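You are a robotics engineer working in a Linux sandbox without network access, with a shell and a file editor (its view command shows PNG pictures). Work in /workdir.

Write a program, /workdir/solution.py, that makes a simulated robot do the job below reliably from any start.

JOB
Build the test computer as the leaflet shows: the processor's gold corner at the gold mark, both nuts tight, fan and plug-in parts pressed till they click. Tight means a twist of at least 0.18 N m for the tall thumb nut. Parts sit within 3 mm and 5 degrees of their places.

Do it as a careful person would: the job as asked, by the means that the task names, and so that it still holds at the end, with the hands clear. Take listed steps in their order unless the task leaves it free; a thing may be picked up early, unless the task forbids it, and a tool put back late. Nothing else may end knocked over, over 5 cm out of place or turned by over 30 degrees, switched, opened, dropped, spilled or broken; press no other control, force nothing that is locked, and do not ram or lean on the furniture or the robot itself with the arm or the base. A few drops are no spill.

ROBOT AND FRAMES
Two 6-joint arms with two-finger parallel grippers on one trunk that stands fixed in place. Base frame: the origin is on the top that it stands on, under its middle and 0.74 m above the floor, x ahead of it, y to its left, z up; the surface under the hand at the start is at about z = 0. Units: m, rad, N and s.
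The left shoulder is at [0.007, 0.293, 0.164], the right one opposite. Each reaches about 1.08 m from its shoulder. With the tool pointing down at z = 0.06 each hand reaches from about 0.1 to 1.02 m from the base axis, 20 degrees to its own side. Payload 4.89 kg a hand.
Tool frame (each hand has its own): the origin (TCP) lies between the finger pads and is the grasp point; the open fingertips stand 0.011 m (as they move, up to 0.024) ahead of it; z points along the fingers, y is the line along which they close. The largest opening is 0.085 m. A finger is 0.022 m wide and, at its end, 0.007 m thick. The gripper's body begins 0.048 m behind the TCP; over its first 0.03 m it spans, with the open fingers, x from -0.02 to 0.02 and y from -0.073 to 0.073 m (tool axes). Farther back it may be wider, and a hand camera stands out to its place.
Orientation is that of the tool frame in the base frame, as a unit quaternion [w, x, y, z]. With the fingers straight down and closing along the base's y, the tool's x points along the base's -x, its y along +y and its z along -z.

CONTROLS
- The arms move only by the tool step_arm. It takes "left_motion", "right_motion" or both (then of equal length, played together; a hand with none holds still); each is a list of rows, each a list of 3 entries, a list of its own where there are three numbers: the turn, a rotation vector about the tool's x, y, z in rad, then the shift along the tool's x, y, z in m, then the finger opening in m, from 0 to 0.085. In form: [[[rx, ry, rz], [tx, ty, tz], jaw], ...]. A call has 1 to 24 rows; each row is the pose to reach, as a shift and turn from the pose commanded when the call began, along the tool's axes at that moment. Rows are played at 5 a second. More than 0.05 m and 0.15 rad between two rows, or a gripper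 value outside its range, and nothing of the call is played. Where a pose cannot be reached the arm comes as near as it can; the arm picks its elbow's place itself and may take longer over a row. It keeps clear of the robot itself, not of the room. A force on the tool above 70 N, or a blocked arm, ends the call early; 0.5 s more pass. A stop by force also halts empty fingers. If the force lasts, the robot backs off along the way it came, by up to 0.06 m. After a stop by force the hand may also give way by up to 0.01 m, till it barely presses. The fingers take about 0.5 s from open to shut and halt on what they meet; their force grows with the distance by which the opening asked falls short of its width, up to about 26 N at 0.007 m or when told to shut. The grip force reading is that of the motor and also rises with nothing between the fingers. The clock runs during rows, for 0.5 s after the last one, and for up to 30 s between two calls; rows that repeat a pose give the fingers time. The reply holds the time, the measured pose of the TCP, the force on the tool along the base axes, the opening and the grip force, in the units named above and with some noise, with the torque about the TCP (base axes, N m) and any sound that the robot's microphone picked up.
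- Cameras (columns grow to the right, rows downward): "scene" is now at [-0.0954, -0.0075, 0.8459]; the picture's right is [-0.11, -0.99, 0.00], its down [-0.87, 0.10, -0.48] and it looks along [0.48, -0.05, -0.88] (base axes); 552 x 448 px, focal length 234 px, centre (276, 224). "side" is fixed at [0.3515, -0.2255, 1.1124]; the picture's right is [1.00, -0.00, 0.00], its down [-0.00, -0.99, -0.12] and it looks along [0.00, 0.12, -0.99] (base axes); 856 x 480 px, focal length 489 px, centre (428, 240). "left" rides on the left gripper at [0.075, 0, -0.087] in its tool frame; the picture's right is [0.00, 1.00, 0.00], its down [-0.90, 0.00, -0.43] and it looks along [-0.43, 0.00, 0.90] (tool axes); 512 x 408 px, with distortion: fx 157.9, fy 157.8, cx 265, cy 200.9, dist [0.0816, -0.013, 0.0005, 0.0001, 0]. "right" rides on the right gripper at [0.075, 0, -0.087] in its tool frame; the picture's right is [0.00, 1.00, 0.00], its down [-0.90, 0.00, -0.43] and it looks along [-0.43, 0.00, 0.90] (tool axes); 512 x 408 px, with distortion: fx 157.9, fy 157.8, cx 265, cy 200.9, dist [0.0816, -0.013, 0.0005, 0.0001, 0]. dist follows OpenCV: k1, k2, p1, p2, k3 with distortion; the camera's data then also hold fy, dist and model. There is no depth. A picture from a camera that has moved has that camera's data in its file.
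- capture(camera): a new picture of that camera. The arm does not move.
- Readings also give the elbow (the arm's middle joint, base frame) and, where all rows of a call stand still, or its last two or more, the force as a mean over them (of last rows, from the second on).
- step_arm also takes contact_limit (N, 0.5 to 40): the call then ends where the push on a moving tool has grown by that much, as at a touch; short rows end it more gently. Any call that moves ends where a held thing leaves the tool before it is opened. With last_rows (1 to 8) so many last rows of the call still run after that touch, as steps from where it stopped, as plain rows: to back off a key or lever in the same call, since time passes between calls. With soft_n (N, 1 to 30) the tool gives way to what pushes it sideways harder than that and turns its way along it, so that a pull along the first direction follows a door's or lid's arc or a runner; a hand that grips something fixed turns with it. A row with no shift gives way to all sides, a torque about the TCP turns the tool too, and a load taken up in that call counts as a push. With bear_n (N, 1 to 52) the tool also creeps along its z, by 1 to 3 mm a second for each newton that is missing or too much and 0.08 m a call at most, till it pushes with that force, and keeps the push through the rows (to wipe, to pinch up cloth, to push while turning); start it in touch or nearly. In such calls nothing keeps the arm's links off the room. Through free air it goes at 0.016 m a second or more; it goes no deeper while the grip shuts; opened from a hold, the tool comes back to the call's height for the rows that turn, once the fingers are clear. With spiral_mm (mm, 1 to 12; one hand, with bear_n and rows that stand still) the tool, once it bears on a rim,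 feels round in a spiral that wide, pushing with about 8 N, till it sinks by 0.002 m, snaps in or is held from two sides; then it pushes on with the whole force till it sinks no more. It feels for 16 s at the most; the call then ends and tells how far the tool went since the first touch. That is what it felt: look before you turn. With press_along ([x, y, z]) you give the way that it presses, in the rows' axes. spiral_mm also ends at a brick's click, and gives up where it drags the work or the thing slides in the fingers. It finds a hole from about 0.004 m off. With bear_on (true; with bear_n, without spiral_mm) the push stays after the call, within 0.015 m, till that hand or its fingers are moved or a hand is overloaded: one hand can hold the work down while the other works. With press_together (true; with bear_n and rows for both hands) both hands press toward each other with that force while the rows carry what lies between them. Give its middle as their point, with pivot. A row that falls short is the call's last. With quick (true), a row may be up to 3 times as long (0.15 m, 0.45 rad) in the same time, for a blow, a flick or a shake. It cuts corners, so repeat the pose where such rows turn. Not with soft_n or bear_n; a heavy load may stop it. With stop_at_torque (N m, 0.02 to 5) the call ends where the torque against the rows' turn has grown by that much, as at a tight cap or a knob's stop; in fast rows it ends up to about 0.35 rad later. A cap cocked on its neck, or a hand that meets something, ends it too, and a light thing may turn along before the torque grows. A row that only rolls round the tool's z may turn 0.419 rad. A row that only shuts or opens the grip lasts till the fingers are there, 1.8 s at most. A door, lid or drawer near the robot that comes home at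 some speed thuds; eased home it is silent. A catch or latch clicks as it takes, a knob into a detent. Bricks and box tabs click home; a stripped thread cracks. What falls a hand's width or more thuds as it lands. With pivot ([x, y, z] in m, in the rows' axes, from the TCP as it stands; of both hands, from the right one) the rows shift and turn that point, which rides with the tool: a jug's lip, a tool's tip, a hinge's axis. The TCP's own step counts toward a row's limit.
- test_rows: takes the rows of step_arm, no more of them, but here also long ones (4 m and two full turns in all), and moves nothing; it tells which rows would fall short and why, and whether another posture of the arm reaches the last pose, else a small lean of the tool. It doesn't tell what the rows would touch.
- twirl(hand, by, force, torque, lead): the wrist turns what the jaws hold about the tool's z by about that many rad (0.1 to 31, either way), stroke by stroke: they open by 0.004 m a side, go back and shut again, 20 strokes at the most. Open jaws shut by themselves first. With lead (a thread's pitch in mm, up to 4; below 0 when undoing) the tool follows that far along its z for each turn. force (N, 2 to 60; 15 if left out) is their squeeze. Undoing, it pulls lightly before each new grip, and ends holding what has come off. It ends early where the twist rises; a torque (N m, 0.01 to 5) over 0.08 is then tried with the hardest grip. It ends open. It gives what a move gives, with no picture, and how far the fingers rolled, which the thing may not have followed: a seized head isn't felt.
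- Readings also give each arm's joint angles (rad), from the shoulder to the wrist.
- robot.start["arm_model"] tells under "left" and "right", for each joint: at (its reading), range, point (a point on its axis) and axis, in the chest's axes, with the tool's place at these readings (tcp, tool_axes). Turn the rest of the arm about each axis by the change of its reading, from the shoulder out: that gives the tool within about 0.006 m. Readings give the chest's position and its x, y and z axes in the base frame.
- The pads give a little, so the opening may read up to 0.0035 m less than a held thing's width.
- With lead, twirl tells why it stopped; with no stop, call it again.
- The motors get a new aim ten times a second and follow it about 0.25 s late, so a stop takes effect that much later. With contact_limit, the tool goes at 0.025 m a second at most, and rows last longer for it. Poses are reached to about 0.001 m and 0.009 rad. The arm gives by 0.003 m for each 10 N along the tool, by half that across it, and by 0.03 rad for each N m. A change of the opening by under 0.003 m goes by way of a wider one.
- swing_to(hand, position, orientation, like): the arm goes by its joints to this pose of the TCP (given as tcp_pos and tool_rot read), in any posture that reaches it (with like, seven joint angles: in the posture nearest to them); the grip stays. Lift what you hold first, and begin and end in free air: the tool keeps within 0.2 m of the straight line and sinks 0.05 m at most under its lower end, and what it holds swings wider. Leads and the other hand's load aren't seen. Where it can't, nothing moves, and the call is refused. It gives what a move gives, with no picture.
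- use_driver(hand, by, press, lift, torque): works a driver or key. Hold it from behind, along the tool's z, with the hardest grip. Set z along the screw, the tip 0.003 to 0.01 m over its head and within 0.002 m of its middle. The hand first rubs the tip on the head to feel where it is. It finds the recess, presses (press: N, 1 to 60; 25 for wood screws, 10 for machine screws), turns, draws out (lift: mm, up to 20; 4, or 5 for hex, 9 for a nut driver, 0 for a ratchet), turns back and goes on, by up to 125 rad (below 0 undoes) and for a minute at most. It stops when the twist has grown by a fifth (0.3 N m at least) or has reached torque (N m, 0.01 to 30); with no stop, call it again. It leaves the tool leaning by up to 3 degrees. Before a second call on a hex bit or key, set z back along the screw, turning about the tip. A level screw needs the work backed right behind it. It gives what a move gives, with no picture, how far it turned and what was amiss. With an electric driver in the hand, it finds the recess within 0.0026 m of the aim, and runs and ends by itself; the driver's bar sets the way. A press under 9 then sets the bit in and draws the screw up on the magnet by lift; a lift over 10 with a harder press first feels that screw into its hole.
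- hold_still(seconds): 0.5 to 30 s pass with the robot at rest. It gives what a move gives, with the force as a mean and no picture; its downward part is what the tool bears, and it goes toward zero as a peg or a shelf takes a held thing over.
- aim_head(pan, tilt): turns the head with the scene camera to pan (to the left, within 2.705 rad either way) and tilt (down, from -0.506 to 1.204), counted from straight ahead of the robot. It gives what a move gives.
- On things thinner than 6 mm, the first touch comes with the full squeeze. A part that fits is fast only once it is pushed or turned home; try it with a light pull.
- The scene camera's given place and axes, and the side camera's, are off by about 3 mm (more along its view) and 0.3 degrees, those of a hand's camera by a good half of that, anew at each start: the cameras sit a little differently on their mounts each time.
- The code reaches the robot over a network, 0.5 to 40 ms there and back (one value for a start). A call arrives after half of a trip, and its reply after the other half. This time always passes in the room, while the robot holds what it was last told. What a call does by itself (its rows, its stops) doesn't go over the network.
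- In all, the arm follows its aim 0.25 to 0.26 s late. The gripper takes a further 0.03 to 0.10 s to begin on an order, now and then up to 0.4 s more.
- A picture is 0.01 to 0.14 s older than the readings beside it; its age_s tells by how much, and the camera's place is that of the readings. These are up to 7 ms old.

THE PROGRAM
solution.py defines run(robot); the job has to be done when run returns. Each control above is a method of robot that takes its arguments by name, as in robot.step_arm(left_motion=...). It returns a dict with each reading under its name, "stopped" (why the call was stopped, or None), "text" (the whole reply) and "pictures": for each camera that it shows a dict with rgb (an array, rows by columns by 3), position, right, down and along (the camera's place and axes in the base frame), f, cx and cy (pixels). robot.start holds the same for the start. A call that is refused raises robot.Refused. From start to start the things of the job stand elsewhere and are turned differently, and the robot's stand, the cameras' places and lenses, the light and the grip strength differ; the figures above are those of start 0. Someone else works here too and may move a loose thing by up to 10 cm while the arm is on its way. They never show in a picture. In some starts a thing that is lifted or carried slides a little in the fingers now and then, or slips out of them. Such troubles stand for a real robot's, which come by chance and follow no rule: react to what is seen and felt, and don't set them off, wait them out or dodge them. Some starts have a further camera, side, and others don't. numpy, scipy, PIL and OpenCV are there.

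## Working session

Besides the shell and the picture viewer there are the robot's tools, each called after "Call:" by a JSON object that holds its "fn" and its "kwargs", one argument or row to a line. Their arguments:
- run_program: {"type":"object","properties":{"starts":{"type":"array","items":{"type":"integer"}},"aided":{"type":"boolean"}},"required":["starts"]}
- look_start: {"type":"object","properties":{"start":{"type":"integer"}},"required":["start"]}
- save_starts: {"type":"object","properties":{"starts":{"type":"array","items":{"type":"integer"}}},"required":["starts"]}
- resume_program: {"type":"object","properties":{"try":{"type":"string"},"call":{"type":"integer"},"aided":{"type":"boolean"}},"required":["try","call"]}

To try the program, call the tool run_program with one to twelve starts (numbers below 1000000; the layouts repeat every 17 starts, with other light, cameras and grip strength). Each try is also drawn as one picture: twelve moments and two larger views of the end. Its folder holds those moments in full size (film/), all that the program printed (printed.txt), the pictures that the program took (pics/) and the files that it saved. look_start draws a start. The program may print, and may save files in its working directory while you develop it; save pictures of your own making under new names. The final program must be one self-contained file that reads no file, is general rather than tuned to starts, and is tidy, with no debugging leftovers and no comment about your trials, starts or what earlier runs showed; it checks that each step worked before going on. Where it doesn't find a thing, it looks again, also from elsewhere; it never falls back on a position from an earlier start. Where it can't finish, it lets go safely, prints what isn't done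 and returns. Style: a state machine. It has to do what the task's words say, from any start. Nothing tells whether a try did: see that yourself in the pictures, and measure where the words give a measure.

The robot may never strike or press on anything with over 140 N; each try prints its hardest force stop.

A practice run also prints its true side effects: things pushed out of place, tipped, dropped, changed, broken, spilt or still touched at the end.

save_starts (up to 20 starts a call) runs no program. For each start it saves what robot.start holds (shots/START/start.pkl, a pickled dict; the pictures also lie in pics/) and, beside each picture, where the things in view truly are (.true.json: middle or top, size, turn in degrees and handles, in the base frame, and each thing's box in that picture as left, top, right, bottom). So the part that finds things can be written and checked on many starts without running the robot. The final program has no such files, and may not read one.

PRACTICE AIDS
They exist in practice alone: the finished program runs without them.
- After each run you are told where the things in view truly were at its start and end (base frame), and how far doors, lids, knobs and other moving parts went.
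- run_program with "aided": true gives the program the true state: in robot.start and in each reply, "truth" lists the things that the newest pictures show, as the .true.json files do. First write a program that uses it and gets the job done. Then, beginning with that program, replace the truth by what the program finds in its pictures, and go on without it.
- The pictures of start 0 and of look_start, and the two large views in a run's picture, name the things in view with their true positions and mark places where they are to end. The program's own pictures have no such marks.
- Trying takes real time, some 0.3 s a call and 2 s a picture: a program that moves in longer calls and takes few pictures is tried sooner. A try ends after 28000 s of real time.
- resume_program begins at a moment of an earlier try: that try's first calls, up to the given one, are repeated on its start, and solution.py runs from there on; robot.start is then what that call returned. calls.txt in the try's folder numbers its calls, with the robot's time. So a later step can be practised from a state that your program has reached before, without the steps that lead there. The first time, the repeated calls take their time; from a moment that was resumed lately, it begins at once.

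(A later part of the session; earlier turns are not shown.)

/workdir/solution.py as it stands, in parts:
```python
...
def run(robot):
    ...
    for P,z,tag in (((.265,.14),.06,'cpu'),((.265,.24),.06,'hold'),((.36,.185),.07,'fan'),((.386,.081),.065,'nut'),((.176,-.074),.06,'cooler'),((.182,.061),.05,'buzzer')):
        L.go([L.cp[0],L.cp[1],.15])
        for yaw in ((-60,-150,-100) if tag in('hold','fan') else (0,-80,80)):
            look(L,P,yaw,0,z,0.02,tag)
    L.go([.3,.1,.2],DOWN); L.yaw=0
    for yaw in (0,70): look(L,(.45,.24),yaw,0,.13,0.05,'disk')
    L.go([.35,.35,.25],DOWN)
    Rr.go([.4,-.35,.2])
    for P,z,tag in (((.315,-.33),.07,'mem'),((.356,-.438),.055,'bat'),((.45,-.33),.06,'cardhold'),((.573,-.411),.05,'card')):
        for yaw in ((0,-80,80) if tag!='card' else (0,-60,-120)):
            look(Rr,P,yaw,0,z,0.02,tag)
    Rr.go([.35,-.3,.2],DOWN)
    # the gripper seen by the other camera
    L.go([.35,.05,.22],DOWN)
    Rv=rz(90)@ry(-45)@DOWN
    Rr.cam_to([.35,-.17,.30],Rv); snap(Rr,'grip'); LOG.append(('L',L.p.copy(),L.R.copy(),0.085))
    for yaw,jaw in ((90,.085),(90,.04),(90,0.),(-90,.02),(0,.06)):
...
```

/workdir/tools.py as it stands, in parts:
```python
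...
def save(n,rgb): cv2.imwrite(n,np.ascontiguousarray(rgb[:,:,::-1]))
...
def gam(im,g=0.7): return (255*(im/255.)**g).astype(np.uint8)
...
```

View /workdir/v/a.png

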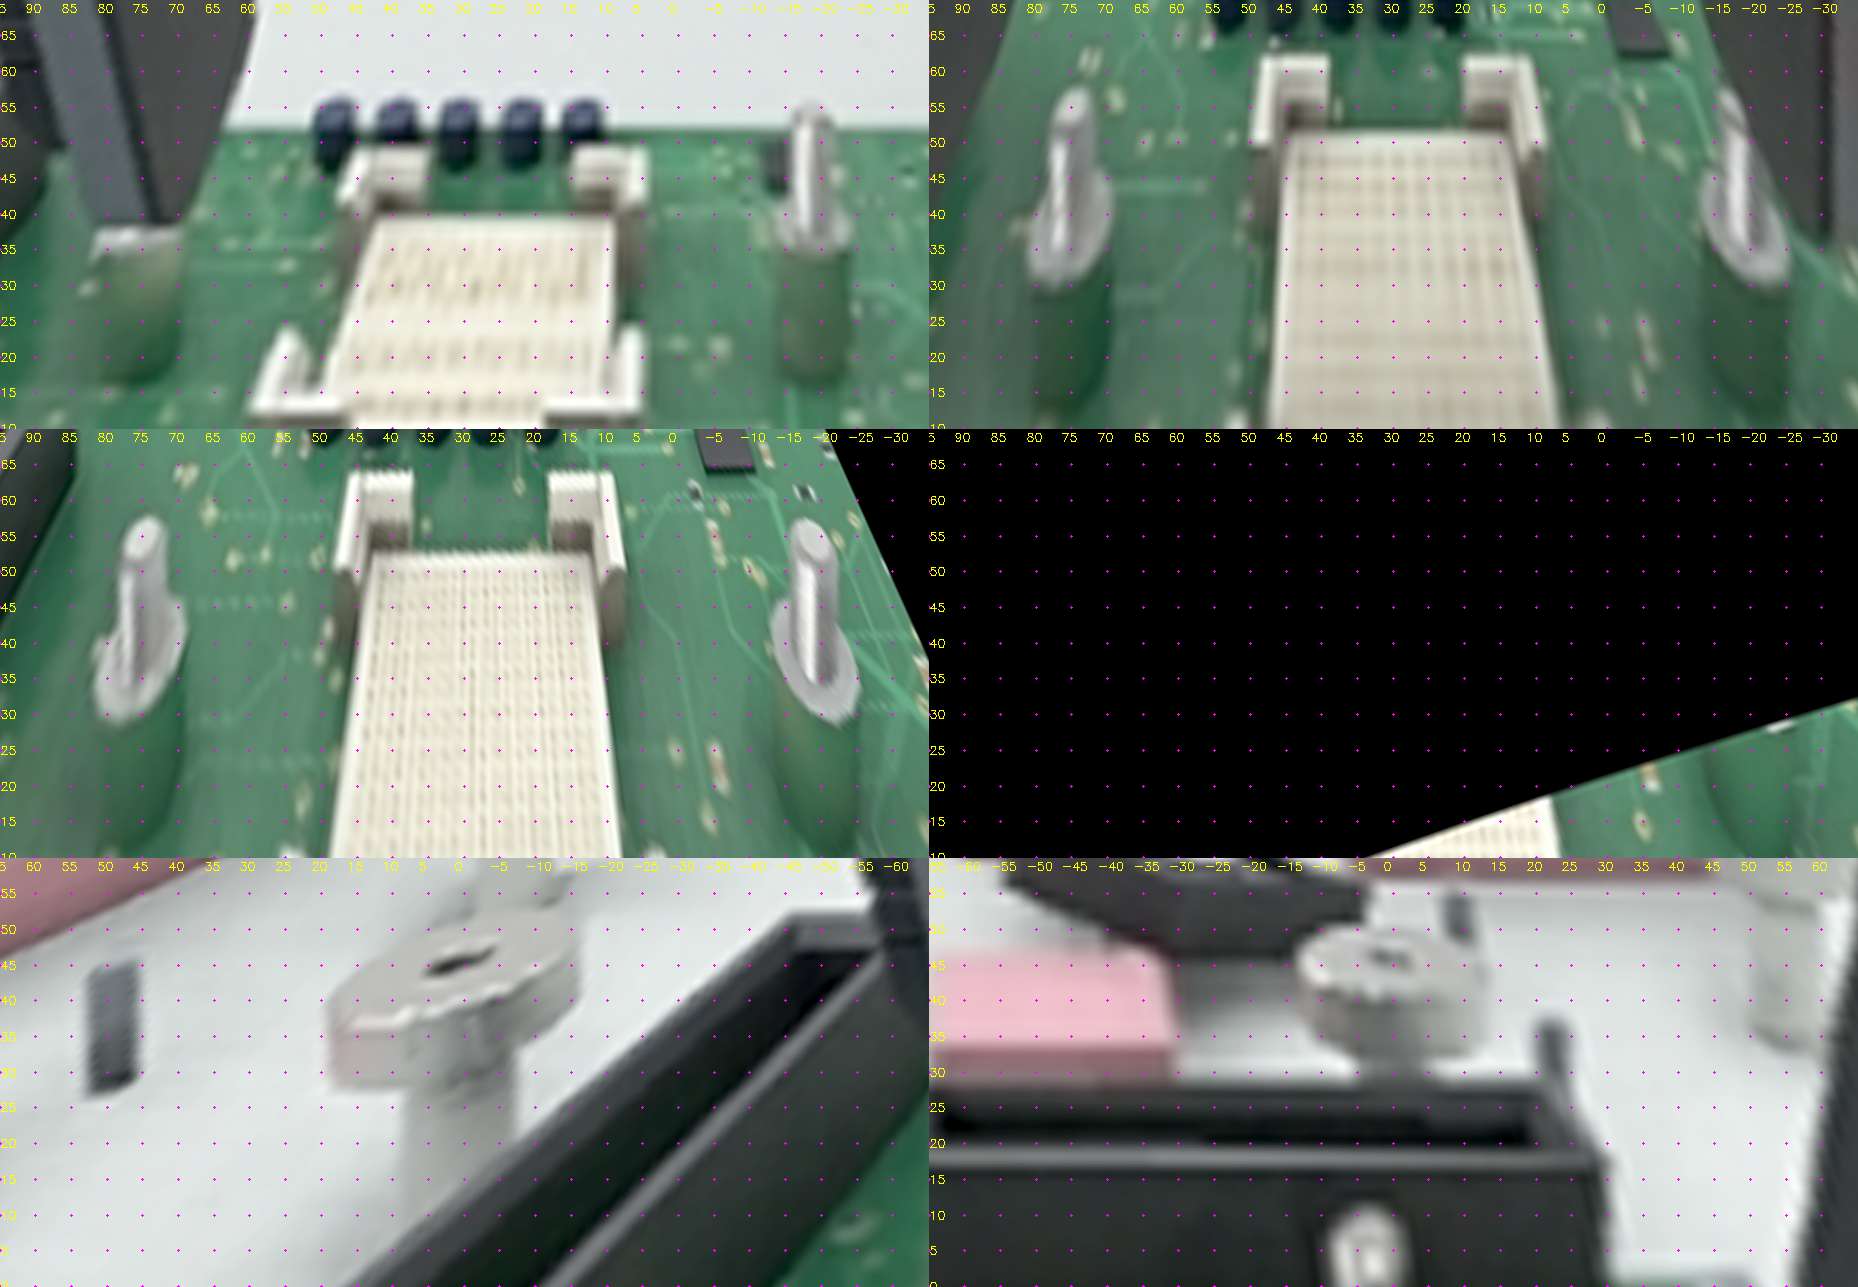

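View /workdir/v/b.png

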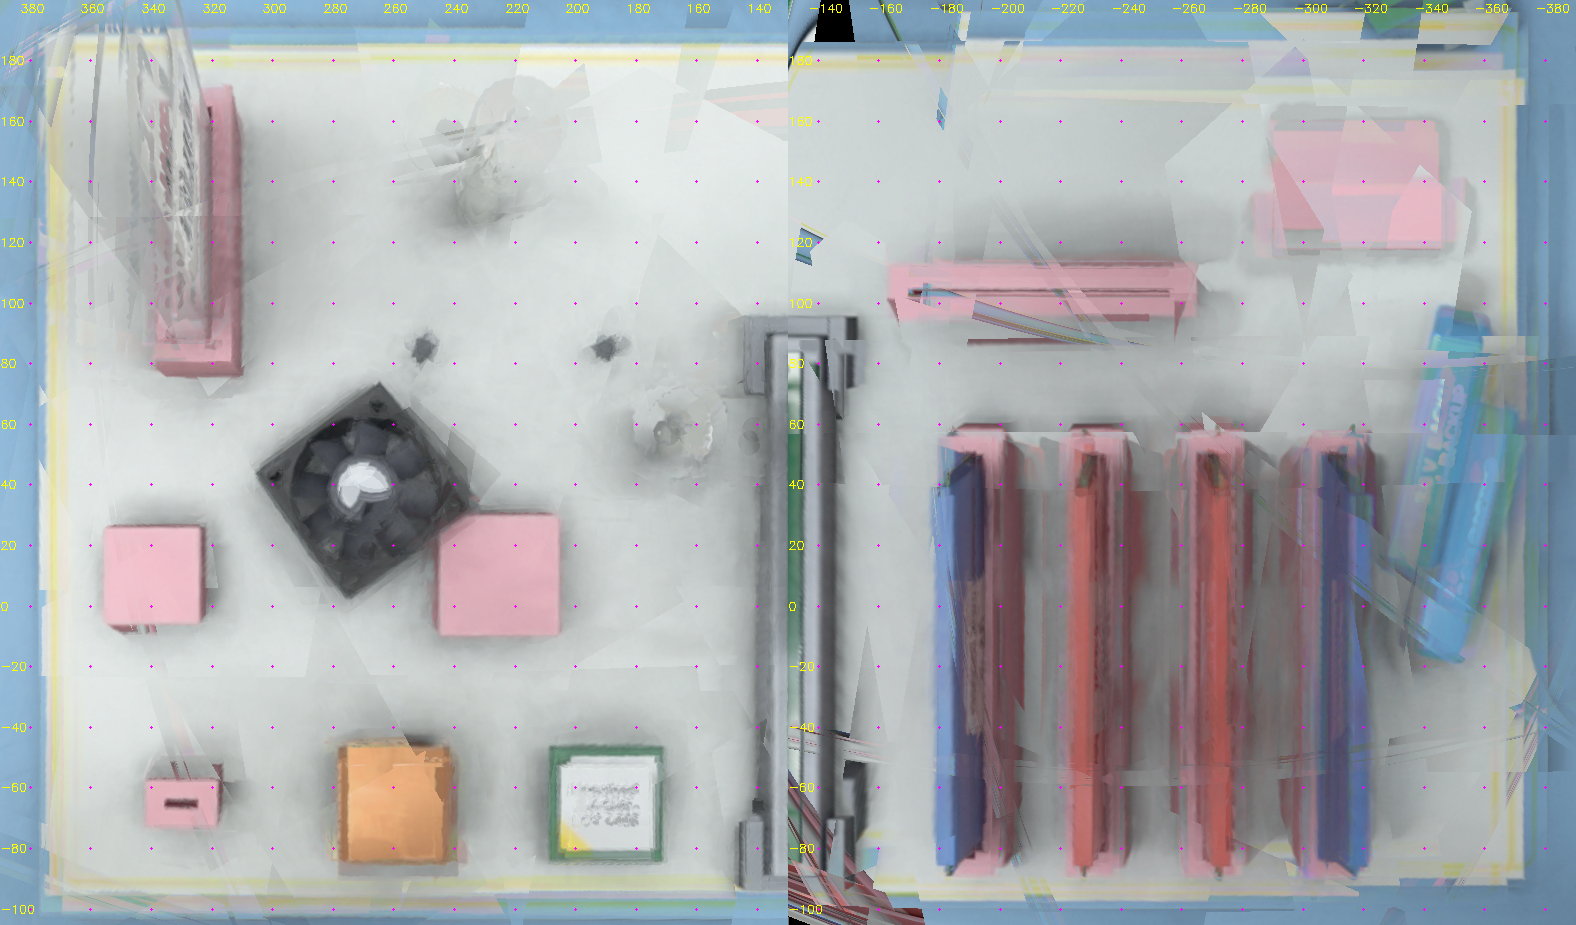

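```bash
mkdir -p /workdir/src; cd /workdir; cat > src/a_geometry.py <<'EOF'
import itertools

import cv2
import numpy as np
from scipy import ndimage
from scipy.spatial.transform import Rotation

# ----------------------------------------------------------------------------
# Poses and solids
# ----------------------------------------------------------------------------

X, Y, Z = np.eye(3)
SAME = np.eye(4)


def frame(rot=None, at=(0, 0, 0)):
    pose = np.eye(4)
    if rot is not None:
        pose[:3, :3] = rot
    pose[:3, 3] = at
    return pose


def shift(x, y, z):
    return frame(None, (x, y, z))


def turn(axis, degrees):
    return frame(cv2.Rodrigues(np.radians(degrees) * np.asarray(axis, float))[0])


def twist(six):
    """The pose for a shift (mm) and a rotation vector (degrees)."""
    return frame(cv2.Rodrigues(np.radians(six[3:6]))[0], six[:3])


def untwist(pose):
    return np.r_[pose[:3, 3], Rotation.from_matrix(pose[:3, :3]).as_rotvec(degrees=True)]


def inverse(pose):
    return frame(pose[:3, :3].T, -pose[:3, :3].T @ pose[:3, 3])


def carry(pose, points):
    return np.asarray(points, float) @ pose[:3, :3].T + pose[:3, 3]


def raised(pose, height):
    return shift(0, 0, height) @ pose


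def nudged(pose, six):
    """The pose shifted, and turned about its own origin, along the base axes."""
    step = twist(np.asarray(six, float))
    return frame(step[:3, :3] @ pose[:3, :3], pose[:3, 3] + step[:3, 3])


def difference(pose, other):
    """The six numbers by which other must be nudged to become pose."""
    return untwist(frame(pose[:3, :3] @ other[:3, :3].T, pose[:3, 3] - other[:3, 3]))


def apart(pose, other):
    """Distance (mm) and angle (degrees) between two poses."""
    six = difference(pose, other)
    return norm(six[:3]), norm(six[3:])


def norm(vectors):
    return np.linalg.norm(vectors, axis=-1)


def unit(vectors):
    vectors = np.asarray(vectors, float)
    return vectors / np.maximum(norm(vectors), 1e-9)[..., None]


def axes_from(z_axis, y_hint):
    x_axis = unit(np.cross(y_hint, z_axis))
    return np.column_stack([x_axis, np.cross(unit(z_axis), x_axis), unit(z_axis)])


def spread(low, high, step):
    """Evenly spaced cell middles from low to high."""
    count = max(1, int(round((high - low) / step)))
    return low + (np.arange(count) + 0.5) * (high - low) / count


class Boxes:
    """Oriented boxes, for clearance and line-of-sight tests."""

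    def __init__(self, poses=(), halves=()):
        self.poses = np.asarray(poses, float).reshape(-1, 4, 4)
        self.halves = np.asarray(halves, float).reshape(-1, 3)

    def __add__(self, other):
        return Boxes(np.concatenate([self.poses, other.poses]), np.concatenate([self.halves, other.halves]))

    def __len__(self):
        return len(self.halves)

    def __getitem__(self, which):
        return Boxes(self.poses[which], self.halves[which])

    def at(self, pose):
        return Boxes(pose @ self.poses, self.halves)

    def grown(self, margin):
        return Boxes(self.poses, self.halves + margin)

    def bounds(self):
        reach = np.einsum("nij,nj->ni", abs(self.poses[:, :3, :3]), self.halves)
        return self.poses[:, :3, 3] - reach, self.poses[:, :3, 3] + reach

    def near(self, point, radius):
        return self[self.distances(np.array([point], float))[0] < radius]

    def local(self, points):
        return np.einsum("pni,nij->pnj", points[:, None] - self.poses[:, :3, 3], self.poses[:, :3, :3], optimize=True)

    def distances(self, points):
        """Signed distance of each point to each box."""
        outside = abs(self.local(points)) - self.halves
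        return norm(np.maximum(outside, 0)) + np.minimum(outside.max(-1), 0)

    def crossed(self, points, eye):
        """For each point and box: does the box cut the line from the point to the eye?"""
        start = self.local(points)
        way = self.local(np.array([eye])) - start
        way[abs(way) < 1e-9] = 1e-9
        first, second = (-self.halves - start) / way, (self.halves - start) / way
        enter, leave = np.minimum(first, second).max(-1), np.maximum(first, second).min(-1)
        return (enter < leave) & (leave > 0) & (enter < 1)

    def gap(self, other, far=30.0):
        """A lower bound of the clearance between two sets of boxes; negative where they overlap."""
        (low, high), (other_low, other_high) = self.bounds(), other.bounds()
        rough = np.maximum(low[:, None] - other_high, other_low - high[:, None]).max(-1, initial=-1e9)
        mine, theirs = np.nonzero(rough < far)
        if not len(mine):
            return far
        one, two = self.poses[mine, :3, :3].transpose(0, 2, 1), other.poses[theirs, :3, :3].transpose(0, 2, 1)
        skew = np.cross(one[:, :, None], two[:, None]).reshape(-1, 9, 3)
        axes = np.concatenate([one, two, np.where(norm(skew)[..., None] > 1e-3, unit(skew), Z)], 1)
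        between = self.poses[mine, :3, 3] - other.poses[theirs, :3, 3]
        gaps = (abs(axes @ between[..., None]) - abs(axes @ one.transpose(0, 2, 1)) @ self.halves[mine, :, None]
                - abs(axes @ two.transpose(0, 2, 1)) @ other.halves[theirs, :, None])
        return min(far, np.maximum(gaps.max((1, 2)), rough[mine, theirs]).min())


def block(xs, ys, zs):
    """One box between the given limits."""
    limits = np.array([xs, ys, zs], float)
    return Boxes(frame(None, limits.mean(1)), abs(limits[:, 1] - limits[:, 0]) / 2)


def beam(start, end, half_x, half_y, extra=0.0, y_hint=None):
    """One box from start to end, longer by extra at both ends."""
    start, end = np.asarray(start, float), np.asarray(end, float)
    if y_hint is None:
        y_hint = np.eye(3)[np.argmin(abs(end - start))]
    return Boxes(frame(axes_from(end - start, y_hint), (start + end) / 2), (half_x, half_y, norm(end - start) / 2 + extra))


def rod(start, end, radius):
    """Boxes that fill a cylinder."""
    one = beam(start, end, radius * 0.97, radius * 0.42)
    return Boxes([one.poses[0] @ turn(Z, angle) for angle in (0, 45, 90, 135)], [one.halves[0]] * 4)


def total(many):
    return sum(many, Boxes())
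EOF
cat > src/b_shape.py <<'EOF'


class Shape:
    """The model of a thing: solids, with points along their edges and on their coloured faces."""

    def __init__(self, step=2.0, face_step=4.0):
        self.step, self.face_step = step, face_step
        self.boxes = Boxes()
        self.edges = np.zeros((0, 15))  # point, tangent, two face normals, round side?, solid, weight
        self.faces = np.zeros((0, 9))   # point, normal, area, colour, solid

    def _edge(self, start, end, one, two, weight, rounded=False):
        start, end = np.asarray(start, float), np.asarray(end, float)
        if weight:
            length = norm(end - start)
            points = start + spread(0, 1, self.step / length)[:, None] * (end - start)
            rest = np.r_[unit(end - start), one, two, rounded, len(self.boxes) - 1, weight * length / len(points)]
            self.edges = np.vstack([self.edges, np.c_[points, np.tile(rest, (len(points), 1))]])

    def _face(self, points, normals, area, colour):
        if colour is not None:
            rest = np.tile([area / len(points), colour, len(self.boxes) - 1], (len(points), 1))
            self.faces = np.vstack([self.faces, np.c_[points, np.broadcast_to(normals, points.shape), rest]])

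    def box(self, xs, ys, zs, colour=None, weight=1.0):
        self.boxes += block(xs, ys, zs)
        middle, half = self.boxes.poses[-1, :3, 3], self.boxes.halves[-1]
        for k in range(3):
            along, one, two = np.eye(3)[[k, k - 1, k - 2]]
            for a, b in itertools.product((-1, 1), repeat=2):
                base = middle + half * (a * one + b * two)
                self._edge(base - half * along, base + half * along, a * one, b * two, weight)
            grid = np.array([a * one + b * two for a in spread(-half[k - 1], half[k - 1], self.face_step)
                             for b in spread(-half[k - 2], half[k - 2], self.face_step)])
            for side in (-1, 1):
                self._face(middle + side * half * along + grid, side * along, 4 * half[k - 1] * half[k - 2], colour)
        return self

    def cylinder(self, x, y, radius, zs, colour=None, weight=1.0):
        self.boxes += block((x - 0.9 * radius, x + 0.9 * radius), (y - 0.9 * radius, y + 0.9 * radius), zs)
        angles = spread(0, 2 * np.pi, 2 * np.pi / (32 if radius > 4 else 16))
        outward = np.c_[np.cos(angles), np.sin(angles), 0 * angles]
        for one, two in zip(outward, np.roll(outward, 1, 0)):
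            foot = (x, y, 0) + radius * unit(one + two)
            self._edge(foot + zs[0] * Z, foot + zs[1] * Z, one, two, weight, rounded=True)
        angles = spread(0, 2 * np.pi, min(self.face_step / radius, 1.0))
        outward = np.c_[np.cos(angles), np.sin(angles), 0 * angles]
        heights = spread(*zs, self.face_step)
        self._face(np.vstack([(x, y, z) + radius * outward for z in heights]), np.tile(outward, (len(heights), 1)),
                   2 * np.pi * radius * (zs[1] - zs[0]), colour)
        for z, side in zip(zs, (-1, 1)):
            self.ring(x, y, z, radius, side, weight, rim=True)
            self.disc(x, y, z, radius, side, colour)
        return self

    def ring(self, x, y, z, radius, side=1, weight=1.0, rim=False):
        """A circle on a face that looks along side * z."""
        for angle in spread(0, 2 * np.pi, min(self.step / radius, 0.6)):
            outward = np.array([np.cos(angle), np.sin(angle), 0])
            point, half = (x, y, z) + radius * outward, np.cross(Z, outward) * min(self.step, 0.6 * radius) / 2
            self._edge(point - half, point + half, side * Z, outward if rim else side * Z, weight)
        return self

    def disc(self, x, y, z, radius, side, colour):
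        """A round patch of colour, which covers what was there."""
        if colour is not None:
            self.faces = self.faces[(norm(self.faces[:, :2] - (x, y)) > radius) | (abs(self.faces[:, 2] - z) > 0.01)
                                    | (self.faces[:, 5] * side < 0.9)]
            count = max(1, int(np.pi * (radius / self.face_step) ** 2))
            angles, radii = 2.4 * np.arange(count), radius * np.sqrt((np.arange(count) + 0.3) / (count + 0.5))
            self._face(np.c_[x + radii * np.cos(angles), y + radii * np.sin(angles), np.full(count, z)],
                       side * Z, np.pi * radius ** 2, colour)
        return self

    def outline(self, xs, ys, z, weight=1.0):
        """A rectangle drawn on a face that looks up."""
        corners = [(xs[0], ys[0], z), (xs[1], ys[0], z), (xs[1], ys[1], z), (xs[0], ys[1], z)]
        for start, end in zip(corners, corners[1:] + corners[:1]):
            self._edge(start, end, Z, Z, weight)
        return self

    def _unhidden(self, points, solids, eye):
        crossed = self.boxes.crossed(points + 0.05 * unit(eye - points), eye)
        return ~(crossed & (np.arange(len(self.boxes)) != solids[:, None])).any(1)

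    def edges_from(self, eye):
        """The edge points that can be seen from eye (in the shape's frame)."""
        sight = unit(eye - self.edges[:, :3])
        one, two = (sight * self.edges[:, 6:9]).sum(1), (sight * self.edges[:, 9:12]).sum(1)
        edges = self.edges[np.where(self.edges[:, 12] > 0, one * two < 0, np.maximum(one, two) > 0.03)]
        return edges[self._unhidden(edges[:, :3], edges[:, 13], eye)]

    def faces_from(self, eye):
        """The face points that can be seen from eye, with the area that they show."""
        facing = (unit(eye - self.faces[:, :3]) * self.faces[:, 3:6]).sum(1)
        faces = self.faces[facing > 0.05]
        faces[:, 6] *= facing[facing > 0.05]
        return faces[self._unhidden(faces[:, :3], faces[:, 8], eye)]


# ----------------------------------------------------------------------------
# The hand
# ----------------------------------------------------------------------------

WIDE = 85.0
DOWN = turn(Y, 180)
MOUNT = shift(75, 0, -87) @ turn(Y, -25.52) @ turn(Z, 90)
PALM = (block((-20, 20), (-42, 42), (-100, -62)) + rod((0, 0, -150), (0, 0, -85), 39)
        + block((-58, -35), (-17, 17), (-130, -88)))
CAMERA_BODY = (block((-21, 21), (-16, 16), (-26, 3)).at(MOUNT) + beam((30, 0, -135), (80, 0, -105), 7, 8, y_hint=Y))


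def tip_depth(opening):
    """How far the fingertips stand ahead of the TCP."""
    return np.sqrt(57.5 ** 2 - (37 - (WIDE - opening) / 2) ** 2) - 33


def pads(opening):
    tip = tip_depth(opening)
    return total(block((-11, 11), (side * opening / 2, side * (opening / 2 + 7.5)), (tip - 38, tip)) for side in (-1, 1))


def knuckles(opening):
    tip, half = tip_depth(opening), opening / 2
    swing = np.arcsin(37 / 57.5) - np.arcsin((37 - (WIDE - opening) / 2) / 57.5)
    elbow = np.array([0, 30.6 + 31.8 * np.cos(swing - 0.13), -83.5 + 31.8 * np.sin(swing - 0.13)])
    inner, outer = np.array([0, half + 7.7, tip - 44.5]), np.array([0, half + 25.7, tip - 51])
    one = (beam((0, 13.2, -77.5), inner, 6, 19.5, 6, X) + beam(elbow, outer, 6, 13.5, 6, X)
           + beam(inner, outer, 7, 13.5, 6, X) + beam((0, 30.6, -83.5), elbow, 7, 13.5, 6, X)
           + beam((0, half + 7, tip - 18), (0, half + 12, tip - 44), 4, 9, 0, X))
    return one + one.at(turn(Z, 180))


def hand_boxes(opening):
    return pads(opening) + knuckles(opening) + PALM + CAMERA_BODY
EOF
cat > src/c_view.py <<'EOF'


# ----------------------------------------------------------------------------
# Pictures
# ----------------------------------------------------------------------------

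class View:
    """A picture together with the place it was taken from."""

    def __init__(self, picture, pose, opening=None):
        self.rgb = picture["rgb"].astype(np.float32)
        self.height, self.width = self.rgb.shape[:2]
        self.focal = np.array([picture["f"], picture.get("fy", picture["f"])])
        self.centre = np.array([picture["cx"], picture["cy"]]) - PIXEL_ORIGIN
        self.dist = np.asarray(picture.get("dist", np.zeros(5)), float)
        self.pose = pose
        self.free = np.zeros(self.rgb.shape[:2], np.uint8)
        self.free[3:-3, 3:-3] = 1
        self.fingers = Boxes()
        self.opening = opening

    def mask_hand(self, tool):
        """Mask out the hand that carries the camera; its pads may stand behind a thing as well as before it."""
        self.fingers = (pads(self.opening).grown(1.0) + knuckles(self.opening)[[4, 9]].grown(1.0)).at(tool)
        self.mask((knuckles(self.opening)[[0, 1, 2, 3, 5, 6, 7, 8]].grown(1.5) + PALM[:5]).at(tool))

    def mask(self, boxes):
        cube = np.array([p for p in itertools.product(np.linspace(-1, 1, 7), repeat=3) if max(map(abs, p)) == 1])
        for pose, half in zip(boxes.poses, boxes.halves):
            local = carry(inverse(self.pose) @ pose, cube * half)
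            local = local[local[:, 2] > 5]
            if len(local) > 2:
                cv2.fillConvexPoly(self.free, cv2.convexHull(self.pixels(local).round().astype(np.int32)), 0)

    @property
    def eye(self):
        return self.pose[:3, 3]

    def pixels(self, local):
        """Pixels of points given in the camera's frame."""
        flat = local[..., :2] / np.maximum(local[..., 2:], 1e-3)
        x, y = flat[..., 0], flat[..., 1]
        k1, k2, p1, p2, _ = self.dist
        square = np.minimum(x * x + y * y, 4.5)
        scale = 1 + square * (k1 + k2 * square)
        bent = np.stack([x * scale + p2 * square, y * scale + p1 * square], -1)
        bent += 2 * flat * np.clip(p2 * x + p1 * y, -0.01, 0.01)[..., None]
        return np.clip(bent * self.focal + self.centre, -5000, 5000)

    def project(self, points):
        return self.pixels(carry(inverse(self.pose), points))

    def rays(self, pixels):
        matrix = np.array([[self.focal[0], 0, self.centre[0]], [0, self.focal[1], self.centre[1]], [0, 0, 1]])
        flat = cv2.undistortPointsIter(np.asarray(pixels, float).reshape(-1, 1, 2), matrix, self.dist, None, None,
                                       (cv2.TERM_CRITERIA_COUNT, 25, 0)).reshape(-1, 2)
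        return np.c_[flat, np.ones(len(flat))] @ self.pose[:3, :3].T

    def sample(self, image, pixels, how=cv2.INTER_LINEAR):
        flat = pixels.reshape(-1, 2).astype(np.float32)
        padded = np.vstack([flat, np.zeros((1024 - len(flat) % 1024, 2), np.float32)]).reshape(-1, 1024, 2)
        values = cv2.remap(image, padded, None, how)
        return values.reshape((-1,) + image.shape[2:])[:len(flat)].reshape(pixels.shape[:-1] + image.shape[2:])

    def sees(self, points, screens=None):
        """Which points lie in the picture with nothing known in front of them."""
        seen = self.sample(self.free, self.project(points), cv2.INTER_NEAREST) > 0
        screens = self.fingers if screens is None else self.fingers + screens
        if len(screens) and seen.any():
            front = points[seen] + 0.5 * unit(self.eye - points[seen])
            seen[seen] = ~screens.crossed(front, self.eye).any(1)
        return seen

    def edge_offsets(self, pixels, normals, reach):
        """Along each normal: how far off the likeliest edge lies (pixels), and how clear it is (0 to 1)."""
        steps = np.arange(-np.ceil(reach) - 1, np.ceil(reach) + 1.1, 0.5)
        line = pixels[:, None] + steps[:, None] * normals[:, None]
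        sideways = normals[:, None, ::-1] * (0.8, -0.8)
        profile = sum(self.sample(self.rgb, line + k * sideways, cv2.INTER_CUBIC) for k in (-1, 0, 1)) / 3
        slope = norm(profile[:, 2:] - profile[:, :-2])
        before, middle, after = slope[:, :-2], slope[:, 1:-1], slope[:, 2:]
        contrast = middle / (profile[:, 2:-2].mean(-1) + 40)
        clarity = np.where((middle >= before) & (middle > after), contrast ** 2 / (contrast ** 2 + 0.1 ** 2), 0)
        places = steps[2:-2] + 0.25 * (after - before) / np.maximum(2 * middle - before - after, 1e-6)
        best = np.argmax(clarity * np.exp(-0.5 * (np.clip(places / reach, -9, 9)) ** 2), 1)
        rows = np.arange(len(best))
        return np.clip(places[rows, best], -reach - 1, reach + 1), clarity[rows, best]


PIXEL_ORIGIN = 0.0


def match_edges(view, shape, pose, reach, screens=None):
    """Pair the visible edge points of a shape with edges in the picture."""
    edges = shape.edges_from(carry(inverse(pose), view.eye))
    edges = edges[view.sees(carry(pose, edges[:, :3]), screens)]
    pixels = view.project(carry(pose, edges[:, :3]))
    along = view.project(carry(pose, edges[:, :3] + edges[:, 3:6])) - pixels
    normals = unit(along)[:, ::-1] * (1, -1)
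    offsets, clarity = view.edge_offsets(pixels, normals, reach)
    return edges[:, :3], pixels + offsets[:, None] * normals, normals, edges[:, 14] * norm(along), clarity, offsets


def adjust(sightings, local_pose, start, slack, reaches, screens=None, extra=None):
    """Find the numbers for which the shapes' edges lie on the pictures' edges.

    sightings: pairs of a view and a shape; local_pose(numbers, view, shape): the shape in the camera's frame;
    slack: how far each number is expected to lie from zero; extra(numbers): further residuals.
    Returns the numbers, the share of the edges that agree, and the numbers' standard deviations.
    """
    numbers, slack = np.array(start, float), np.asarray(slack, float)
    for reach in reaches:
        matches = [(view, shape, match_edges(view, shape, view.pose @ local_pose(numbers, view, shape), reach, screens))
                   for view, shape in sightings]
        length, clarity = (np.concatenate([match[k] for _, _, match in matches]) for k in (3, 4))

        def misfit(values):
            return np.concatenate([((view.pixels(carry(local_pose(values, view, shape), points)) - found) * normals).sum(1)
                                   for view, shape, (points, found, normals, *_) in matches])

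        def prior(values):
            return np.r_[values / slack, extra(values) if extra else []]

        steps = numbers + 0.02 * np.eye(len(numbers))
        errors, priors = misfit(numbers), prior(numbers)
        slopes = np.array([misfit(step) - errors for step in steps]).T / 0.02
        prior_slopes = np.array([prior(step) - priors for step in steps]).T / 0.02
        change = np.zeros(len(numbers))
        for width in (reach, 0.5 * reach, 0.35 * reach, 0.35 * reach):
            weights = length * clarity / (1 + ((errors + slopes @ change) / width) ** 2) ** 2
            normal = slopes.T @ (slopes * weights[:, None]) + prior_slopes.T @ prior_slopes
            change = -np.linalg.solve(normal, slopes.T @ (errors * weights) + prior_slopes.T @ priors)
        numbers += change
    agreement = (length * clarity * np.exp(-0.5 * ((errors + slopes @ change) / 0.7) ** 2)).sum() / (length.sum() + 1e-6)
    return numbers, agreement, np.sqrt(np.diag(np.linalg.inv(normal)))
EOF
cat > dev.py <<'EOF'
import glob,pickle,json
exec(''.join(open(f).read() for f in sorted(glob.glob('/workdir/src/[a-f]_*.py'))))
from tools import grid,gam,save
np.set_printoptions(precision=2,suppress=True,linewidth=170)
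def oldview(l,mount=SAME):
    c=l[5]; R=turn([0,.085,-.05],1)[:3,:3]@np.array([c['right'],c['down'],c['along']]).T
    tool=frame(R@MOUNT[:3,:3].T,l[2]*1e3)
    v=View(c,tool@MOUNT@mount,l[4]*1e3); v.tool=tool; v.mask_hand(tool); return v
def zoom(v,P,half,size,things=(),g=.7,screens=None,boxes=None):
    """virtual pinhole toward P with model edges drawn"""
    P=np.array(P,float); d=unit(P-v.eye); dist=norm(P-v.eye); up=v.pose[:3,1]
    r=unit(np.cross(d,up)); dn=np.cross(d,r)
    t=(np.arange(size)+.5)/size*2*half-half; U,V=np.meshgrid(t,t)
    im=gam(np.clip(v.sample(v.rgb,v.project(P+U[...,None]*r+V[...,None]*dn),cv2.INTER_CUBIC),0,255),g).copy()
    def put(Q,col):
        Q=Q-v.eye; s=dist/np.maximum(Q@d,1e-3)
        for a,b in zip((Q@r*s+half)/(2*half)*size,(Q@dn*s+half)/(2*half)*size):
            if 0<=a<size and 0<=b<size: im[int(b),int(a)]=col
    for sh,T in things:
        e=sh.edges_from(carry(inverse(T),v.eye)); e=e[v.sees(carry(T,e[:,:3]),screens)]
        for k in (-.15,0,.15): put(carry(T,e[:,:3]+k*e[:,3:6]),(255,0,255))
    if boxes is not None: put(wire(boxes),(255,255,0))
    return im
def wire(B,n=40):
    out=[]
    for T,h in zip(B.poses,B.halves):
        for k in range(3):
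            for a,b in itertools.product((-1,1),repeat=2):
                p=np.zeros((n,3)); p[:,k]=np.linspace(-1,1,n); p[:,k-1]=a; p[:,k-2]=b; out.append(carry(T,p*h))
    return np.vstack(out)
def fitdims(views,make,x0,T,slack=2.,reaches=(2,1.5,1.2,1.2),screens=None):
    """fit the parameters of make(*x) (sample counts fixed by finite differences of nearest edges)"""
    x=np.array(x0,float); slack=np.broadcast_to(slack,x.shape)
    for reach in reaches:
        sh=make(*x); D=[]
        for k in range(len(x)):
            for h in (1e-3,-1e-3):
                s2=make(*(x+h*np.eye(len(x))[k]))
                if s2.edges.shape==sh.edges.shape: break
            D.append((s2.edges[:,:3]-sh.edges[:,:3])/h)
        D=np.array(D); idx={tuple(p):i for i,p in enumerate(sh.edges[:,:3])}
        J=[];E=[];W=[]
        for n_,v in enumerate(views):
            Tv=T[n_] if isinstance(T,list) else T
            pts,found,nrm,ln,cl,off=match_edges(v,sh,Tv,reach,screens)
            if not len(pts): continue
            ii=[idx[tuple(p)] for p in pts]; p0=v.project(carry(Tv,pts))
            J.append(np.array([((v.project(carry(Tv,pts+.01*d[ii]))-p0)*nrm).sum(1)/.01 for d in D]).T); E.append(-off); W.append(ln*cl)
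        J,E,W=np.vstack(J),np.concatenate(E),np.concatenate(W); dx=0*x
        for wd in (reach,.5*reach,.35*reach,.3*reach):
            w=W/(1+((E+J@dx)/wd)**2)**2; N=J.T@(J*w[:,None])+np.diag(1/slack**2); dx=-np.linalg.solve(N,J.T@(E*w)+(x-x0)/slack**2)
        x=x+dx
    return x,float(np.round(np.median(abs(E+J@dx)),2))
EOF
cat > m1.py <<'EOF'
from dev import *
L=pickle.load(open('runs/003_start0/log.pkl','rb'))
M=twist(np.array([1.66,1.56,.1,-.06,.035,.05]))
V=[oldview(l,M) for l in L if l[0].startswith('bed')]
BED=shift(330,-85,0)
def rect(x,y,a,b,z): return Shape().outline((x-a/2,x+a/2),(y-b/2,y+b/2),z)
def ring(x,y,r,z): return Shape(1).ring(x,y,z,r)
def two(x,y,a,b,z,a2,b2): return Shape().outline((x-a/2,x+a/2),(y-b/2,y+b/2),z).outline((x-a2/2,x+a2/2),(y-b2/2,y+b2/2),z)
def cyl(x,y,r,z0,z1): return Shape(1).cylinder(x,y,r,(z0,z1))
F=dict(mem0=(two,(2,-58,132,8,28,127,3.5)),mem1=(two,(2,-78,132,8,28,127,3.5)),mem2=(two,(2,-98,132,8,28,127,3.5)),mem3=(two,(2,-118,132,8,28,127,3.5)),
 net=(two,(-30,45,9,47,29,4,43)),bat=(two,(-71,35,25,92,29,20,87)),buz=(rect,(-61,-33,15,16.5,28)),h1=(rect,(-61,-29,4,4,28)),h2=(rect,(-61,-37,4,4,28)),
 cpu=(rect,(35,28,37,37,24)),pcb=(rect,(0,0,170,250,20)),bay=(two,(32,113,78,19,45,72,13)),chip=(rect,(-18,-26,20,20,22)),chip2=(rect,(-52,98,13,13,22)),
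 s1=(ring,(35,76,5.5,37.5)),s2=(ring,(35,-20,5.5,37.5)),t1=(cyl,(35,76,2.5,38,55)),t2=(cyl,(35,-20,2.5,38,55)),guide=(rect,(35,28,46,46,32)))
out={}
for k,(f,x0) in F.items():
    x,e=fitdims(V,f,x0,BED,3); print(k,x,e); out[k]=f(*x)
save('v/a.png',grid([zoom(V[i],(330,-70,25),125,900,[(s,BED) for s in out.values()]) for i in (0,17)],2))
EOF
time python3 m1.py
```

```text
mem0 [  2.04 -57.9  132.03   8.15  27.12 128.59   3.8 ] 0.17
mem1 [  2.   -77.9  132.02   8.16  27.07 128.54   3.78] 0.19
mem2 [  1.93 -97.88 132.09   8.15  27.12 128.61   3.8 ] 0.18
mem3 [   1.9  -117.87  131.96    8.06   27.03  128.6     3.84] 0.2
net [-30.02  45.13   9.    48.09  29.88   4.5   43.05] 0.2
bat [-70.94  35.05  25.    92.12  28.93  21.38  88.34] 0.22
buz [-60.97 -32.93  14.15  16.2   29.03] 0.13
h1 [-60.98 -28.95   4.78   4.73  29.1 ] 0.18
h2 [-61.03 -36.86   4.7    4.72  29.01] 0.17
cpu [35.   28.03 37.01 36.99 25.77] 0.16
pcb [ -0.02  -0.04 169.79 249.17  19.97] 0.33
bay [ 32.01 112.82  78.13  18.51  46.06  72.27  13.67] 0.47
chip [-18.11 -27.83  22.17  22.26  21.53] 0.27
chip2 [-52.95  98.44  12.63  11.98  22.89] 0.65
s1 [35.01 75.03  5.47 38.83] 0.19
s2 [ 35.   -18.91   5.42  38.67] 0.16
t1 [34.99 75.03  2.91 39.32 55.45] 0.36
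t2 [ 35.45 -19.43   2.39  38.12  54.66] 0.48
guide [35.   28.04 46.49 46.41 33.52] 0.31
real	0m4.820s
user	0m4.534s
sys	0m0.345s
```

View /workdir/v/a.png

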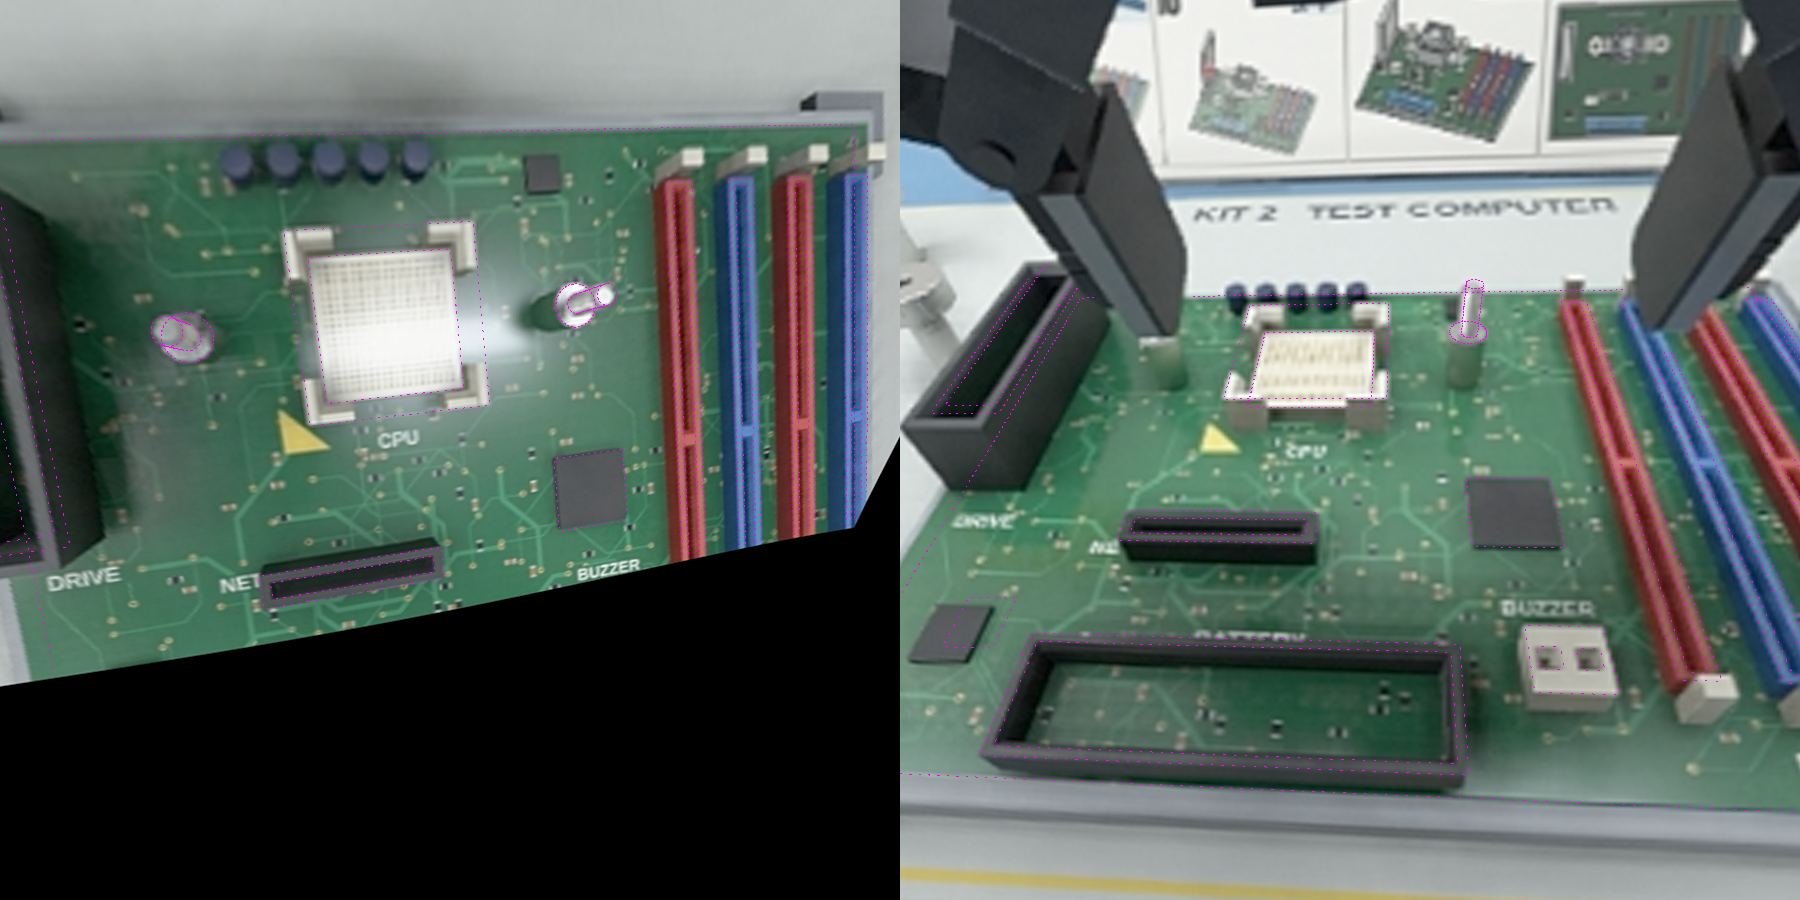

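```bash
cd /workdir; cat > m2.py <<'EOF'
from dev import *
L=pickle.load(open('runs/003_start0/log.pkl','rb'))
M=twist(np.array([1.66,1.56,.1,-.06,.035,.05]))
def VV(*tags,M=M): return [oldview(l,M) for l in L if l[0] in tags]
V=VV('bed','bedobl','bedtop','cpu','hold','fan','nut','disk')
BED=shift(330,-85,0)
def rect(x,y,a,b,z): return Shape().outline((x-a/2,x+a/2),(y-b/2,y+b/2),z)
def two(x,y,a,b,z,a2,b2): return Shape().outline((x-a/2,x+a/2),(y-b/2,y+b/2),z).outline((x-a2/2,x+a2/2),(y-b2/2,y+b2/2),z)
def cyl(x,y,r,z0,z1): return Shape(1).cylinder(x,y,r,(z0,z1))
def box(x,y,a,b,z0,z1): return Shape().box((x-a/2,x+a/2),(y-b/2,y+b/2),(z0,z1))
def cpu(x,y,a,z1,b,z2): return box(x,y,a,a,18,z1).box((x-b/2,x+b/2),(y-b/2,y+b/2),(z1,z2))
def nut(x,y,r,z0,z1,r2,r3): return cyl(x,y,r,z0,z1).cylinder(x,y,r2,(8,z0)).ring(x,y,z1,r3)
def lat(x,a,b,z):
    s=Shape(1)
    for y in (-58,-78,-98,-118):
        for k in(-1,1): s.outline((2+k*x-a/2,2+k*x+a/2),(y-b/2,y+b/2),z)
    return s
F=dict(bay=(two,(32,112,78,20,50,72,14)),chip2=(rect,(-55,104,14,14,21.5)),lat=(lat,(70,4,6,34)),
 cpu=(cpu,(-65,190,37.5,20,30,23)),cu=(box,(-65,260,38,38,18,26)),h1=(box,(10,226,40,40,8,18)),h2=(box,(10,340,32,32,8,18)),h3=(box,(-65,330,15,24,8,17)),h3s=(rect,(-65,330,3,11,17)),
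 p1=(cyl,(85,190,2,8,26)),p2=(cyl,(85,250,2,8,26)),nut=(nut,(56,166,13,36,46,6,3.5)),disk=(box,(120,325,70,12,28,108)),dh=(box,(120,325,86,28,8,30)),kit=(box,(45,0,300,760,0,8)),line=(two,(45,0,292,752,8,288,748)))
out={}
for k,(f,x0) in F.items():
    x,e=fitdims(V,f,x0,BED,3,(3,2.5,2,1.5,1.2,1.2)); print(k,x,e); out[k]=f(*x)
# right camera
RV=VV('mem','bat','cardhold','card',M=SAME)
S=Shape()
for y in (-58,-78,-98,-118): S.outline((-64,68),(y-4.05,y+4.05),27).outline((-62.3,66.3),(y-1.9,y+1.9),27)
S.outline((-103.5,193.5),(-380,380),8,0); S.outline((-105,195),(-380,380),8)
x=adjust([(v,S) for v in RV],lambda x,v,s: inverse(v.pose@twist(x))@BED,np.zeros(6),[2,2,2,.2,.2,.2],(4,3,2,1.5,1.2)); print(x); MR=twist(x[0])
RV=VV('mem','bat','cardhold','card',M=MR)
def rep(x,y,a,b,z0,z1):
    s=Shape()
    for k in range(4): s.box((x-a/2,x+a/2),(y-40*k-b/2,y-40*k+b/2),(z0,z1))
    return s
F=dict(mh=(rep,(-15,-190,146,18,8,24)),mm=(rep,(-15,-189,128,6,24,42)),ch=(box,(105,-215,18,100,8,28)),chs=(rect,(105,-215,3,82,28)),bh=(box,(140,-320,26,60,8,14)))
for k,(f,x0) in F.items():
    x,e=fitdims(RV,f,x0,BED,3,(3,2.5,2,1.5,1.2,1.2)); print(k,x,e); out[k]=f(*x)
T=[(s,BED) for s in out.values()]
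save('v/a.png',grid([zoom(V[20],(310,130,20),100,640,T),zoom(V[24],(400,200,20),100,640,T),zoom(V[18],(380,130,20),90,640,T),zoom(RV[0],(315,-330,20),100,640,T),zoom(RV[2],(315,-330,20),100,640,T),zoom(RV[6],(440,-340,20),100,640,T)],3))
pickle.dump(MR,open('MR.pkl','wb'))
EOF
time python3 m2.py
```

```text
bay [ 31.31 111.77  79.35  21.62  50.15  71.61  15.3 ] 0.56
chip2 [-55.02 104.9   13.82  14.63  21.66] 0.22
lat [69.77  4.39  5.92 33.74] 0.17
cpu [-64.98 190.09  37.39  19.41  30.56  22.23] 0.23
cu [-65.09 260.02  37.15  37.01  17.97  25.69] 0.23
h1 [ 10.01 225.1   39.56  39.45   8.31  17.56] 0.19
h2 [  9.99 339.96  31.69  31.44   8.43  17.53] 0.17
h3 [-64.93 329.93  15.65  23.64   8.09  18.98] 0.15
h3s [-64.93 330.05   2.83  10.86  18.91] 0.09
p1 [ 85.   190.17   2.79   8.27  26.63] 0.14
p2 [ 85.   250.06   2.8    8.38  26.52] 0.13
nut [ 56.03 166.15  12.4   35.97  45.94   5.95   3.53] 0.29
disk [119.81 324.8   69.52  10.4   27.05 108.42] 0.36
dh [119.9  324.91  84.26  26.61   8.13  28.04] 0.19
kit [ 44.99  -0.06 299.16 759.32  -2.96   7.5 ] 0.13
line [ 44.82  -1.8  291.42 754.47   8.18 286.67 749.97] 0.32
(array([ 0.81,  2.09, -0.37, -0.  , -0.15, -0.16]), np.float64(0.554169380639322), array([0.06, 0.06, 0.03, 0.02, 0.01, 0.01]))
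mh [ -15.37 -190.28  145.42   17.91    8.28   22.19] 0.47
mm [ -15.16 -189.2   126.87    5.37   23.14   40.7 ] 0.4
ch [ 104.74 -215.08   16.81   96.4     8.48   29.88] 0.46
chs [ 104.43 -215.1     2.13   81.53   30.31] 0.26
bh [ 139.96 -319.96   23.72   58.93    6.31   12.28] 0.45
real	0m13.280s
user	0m13.114s
sys	0m0.372s
```

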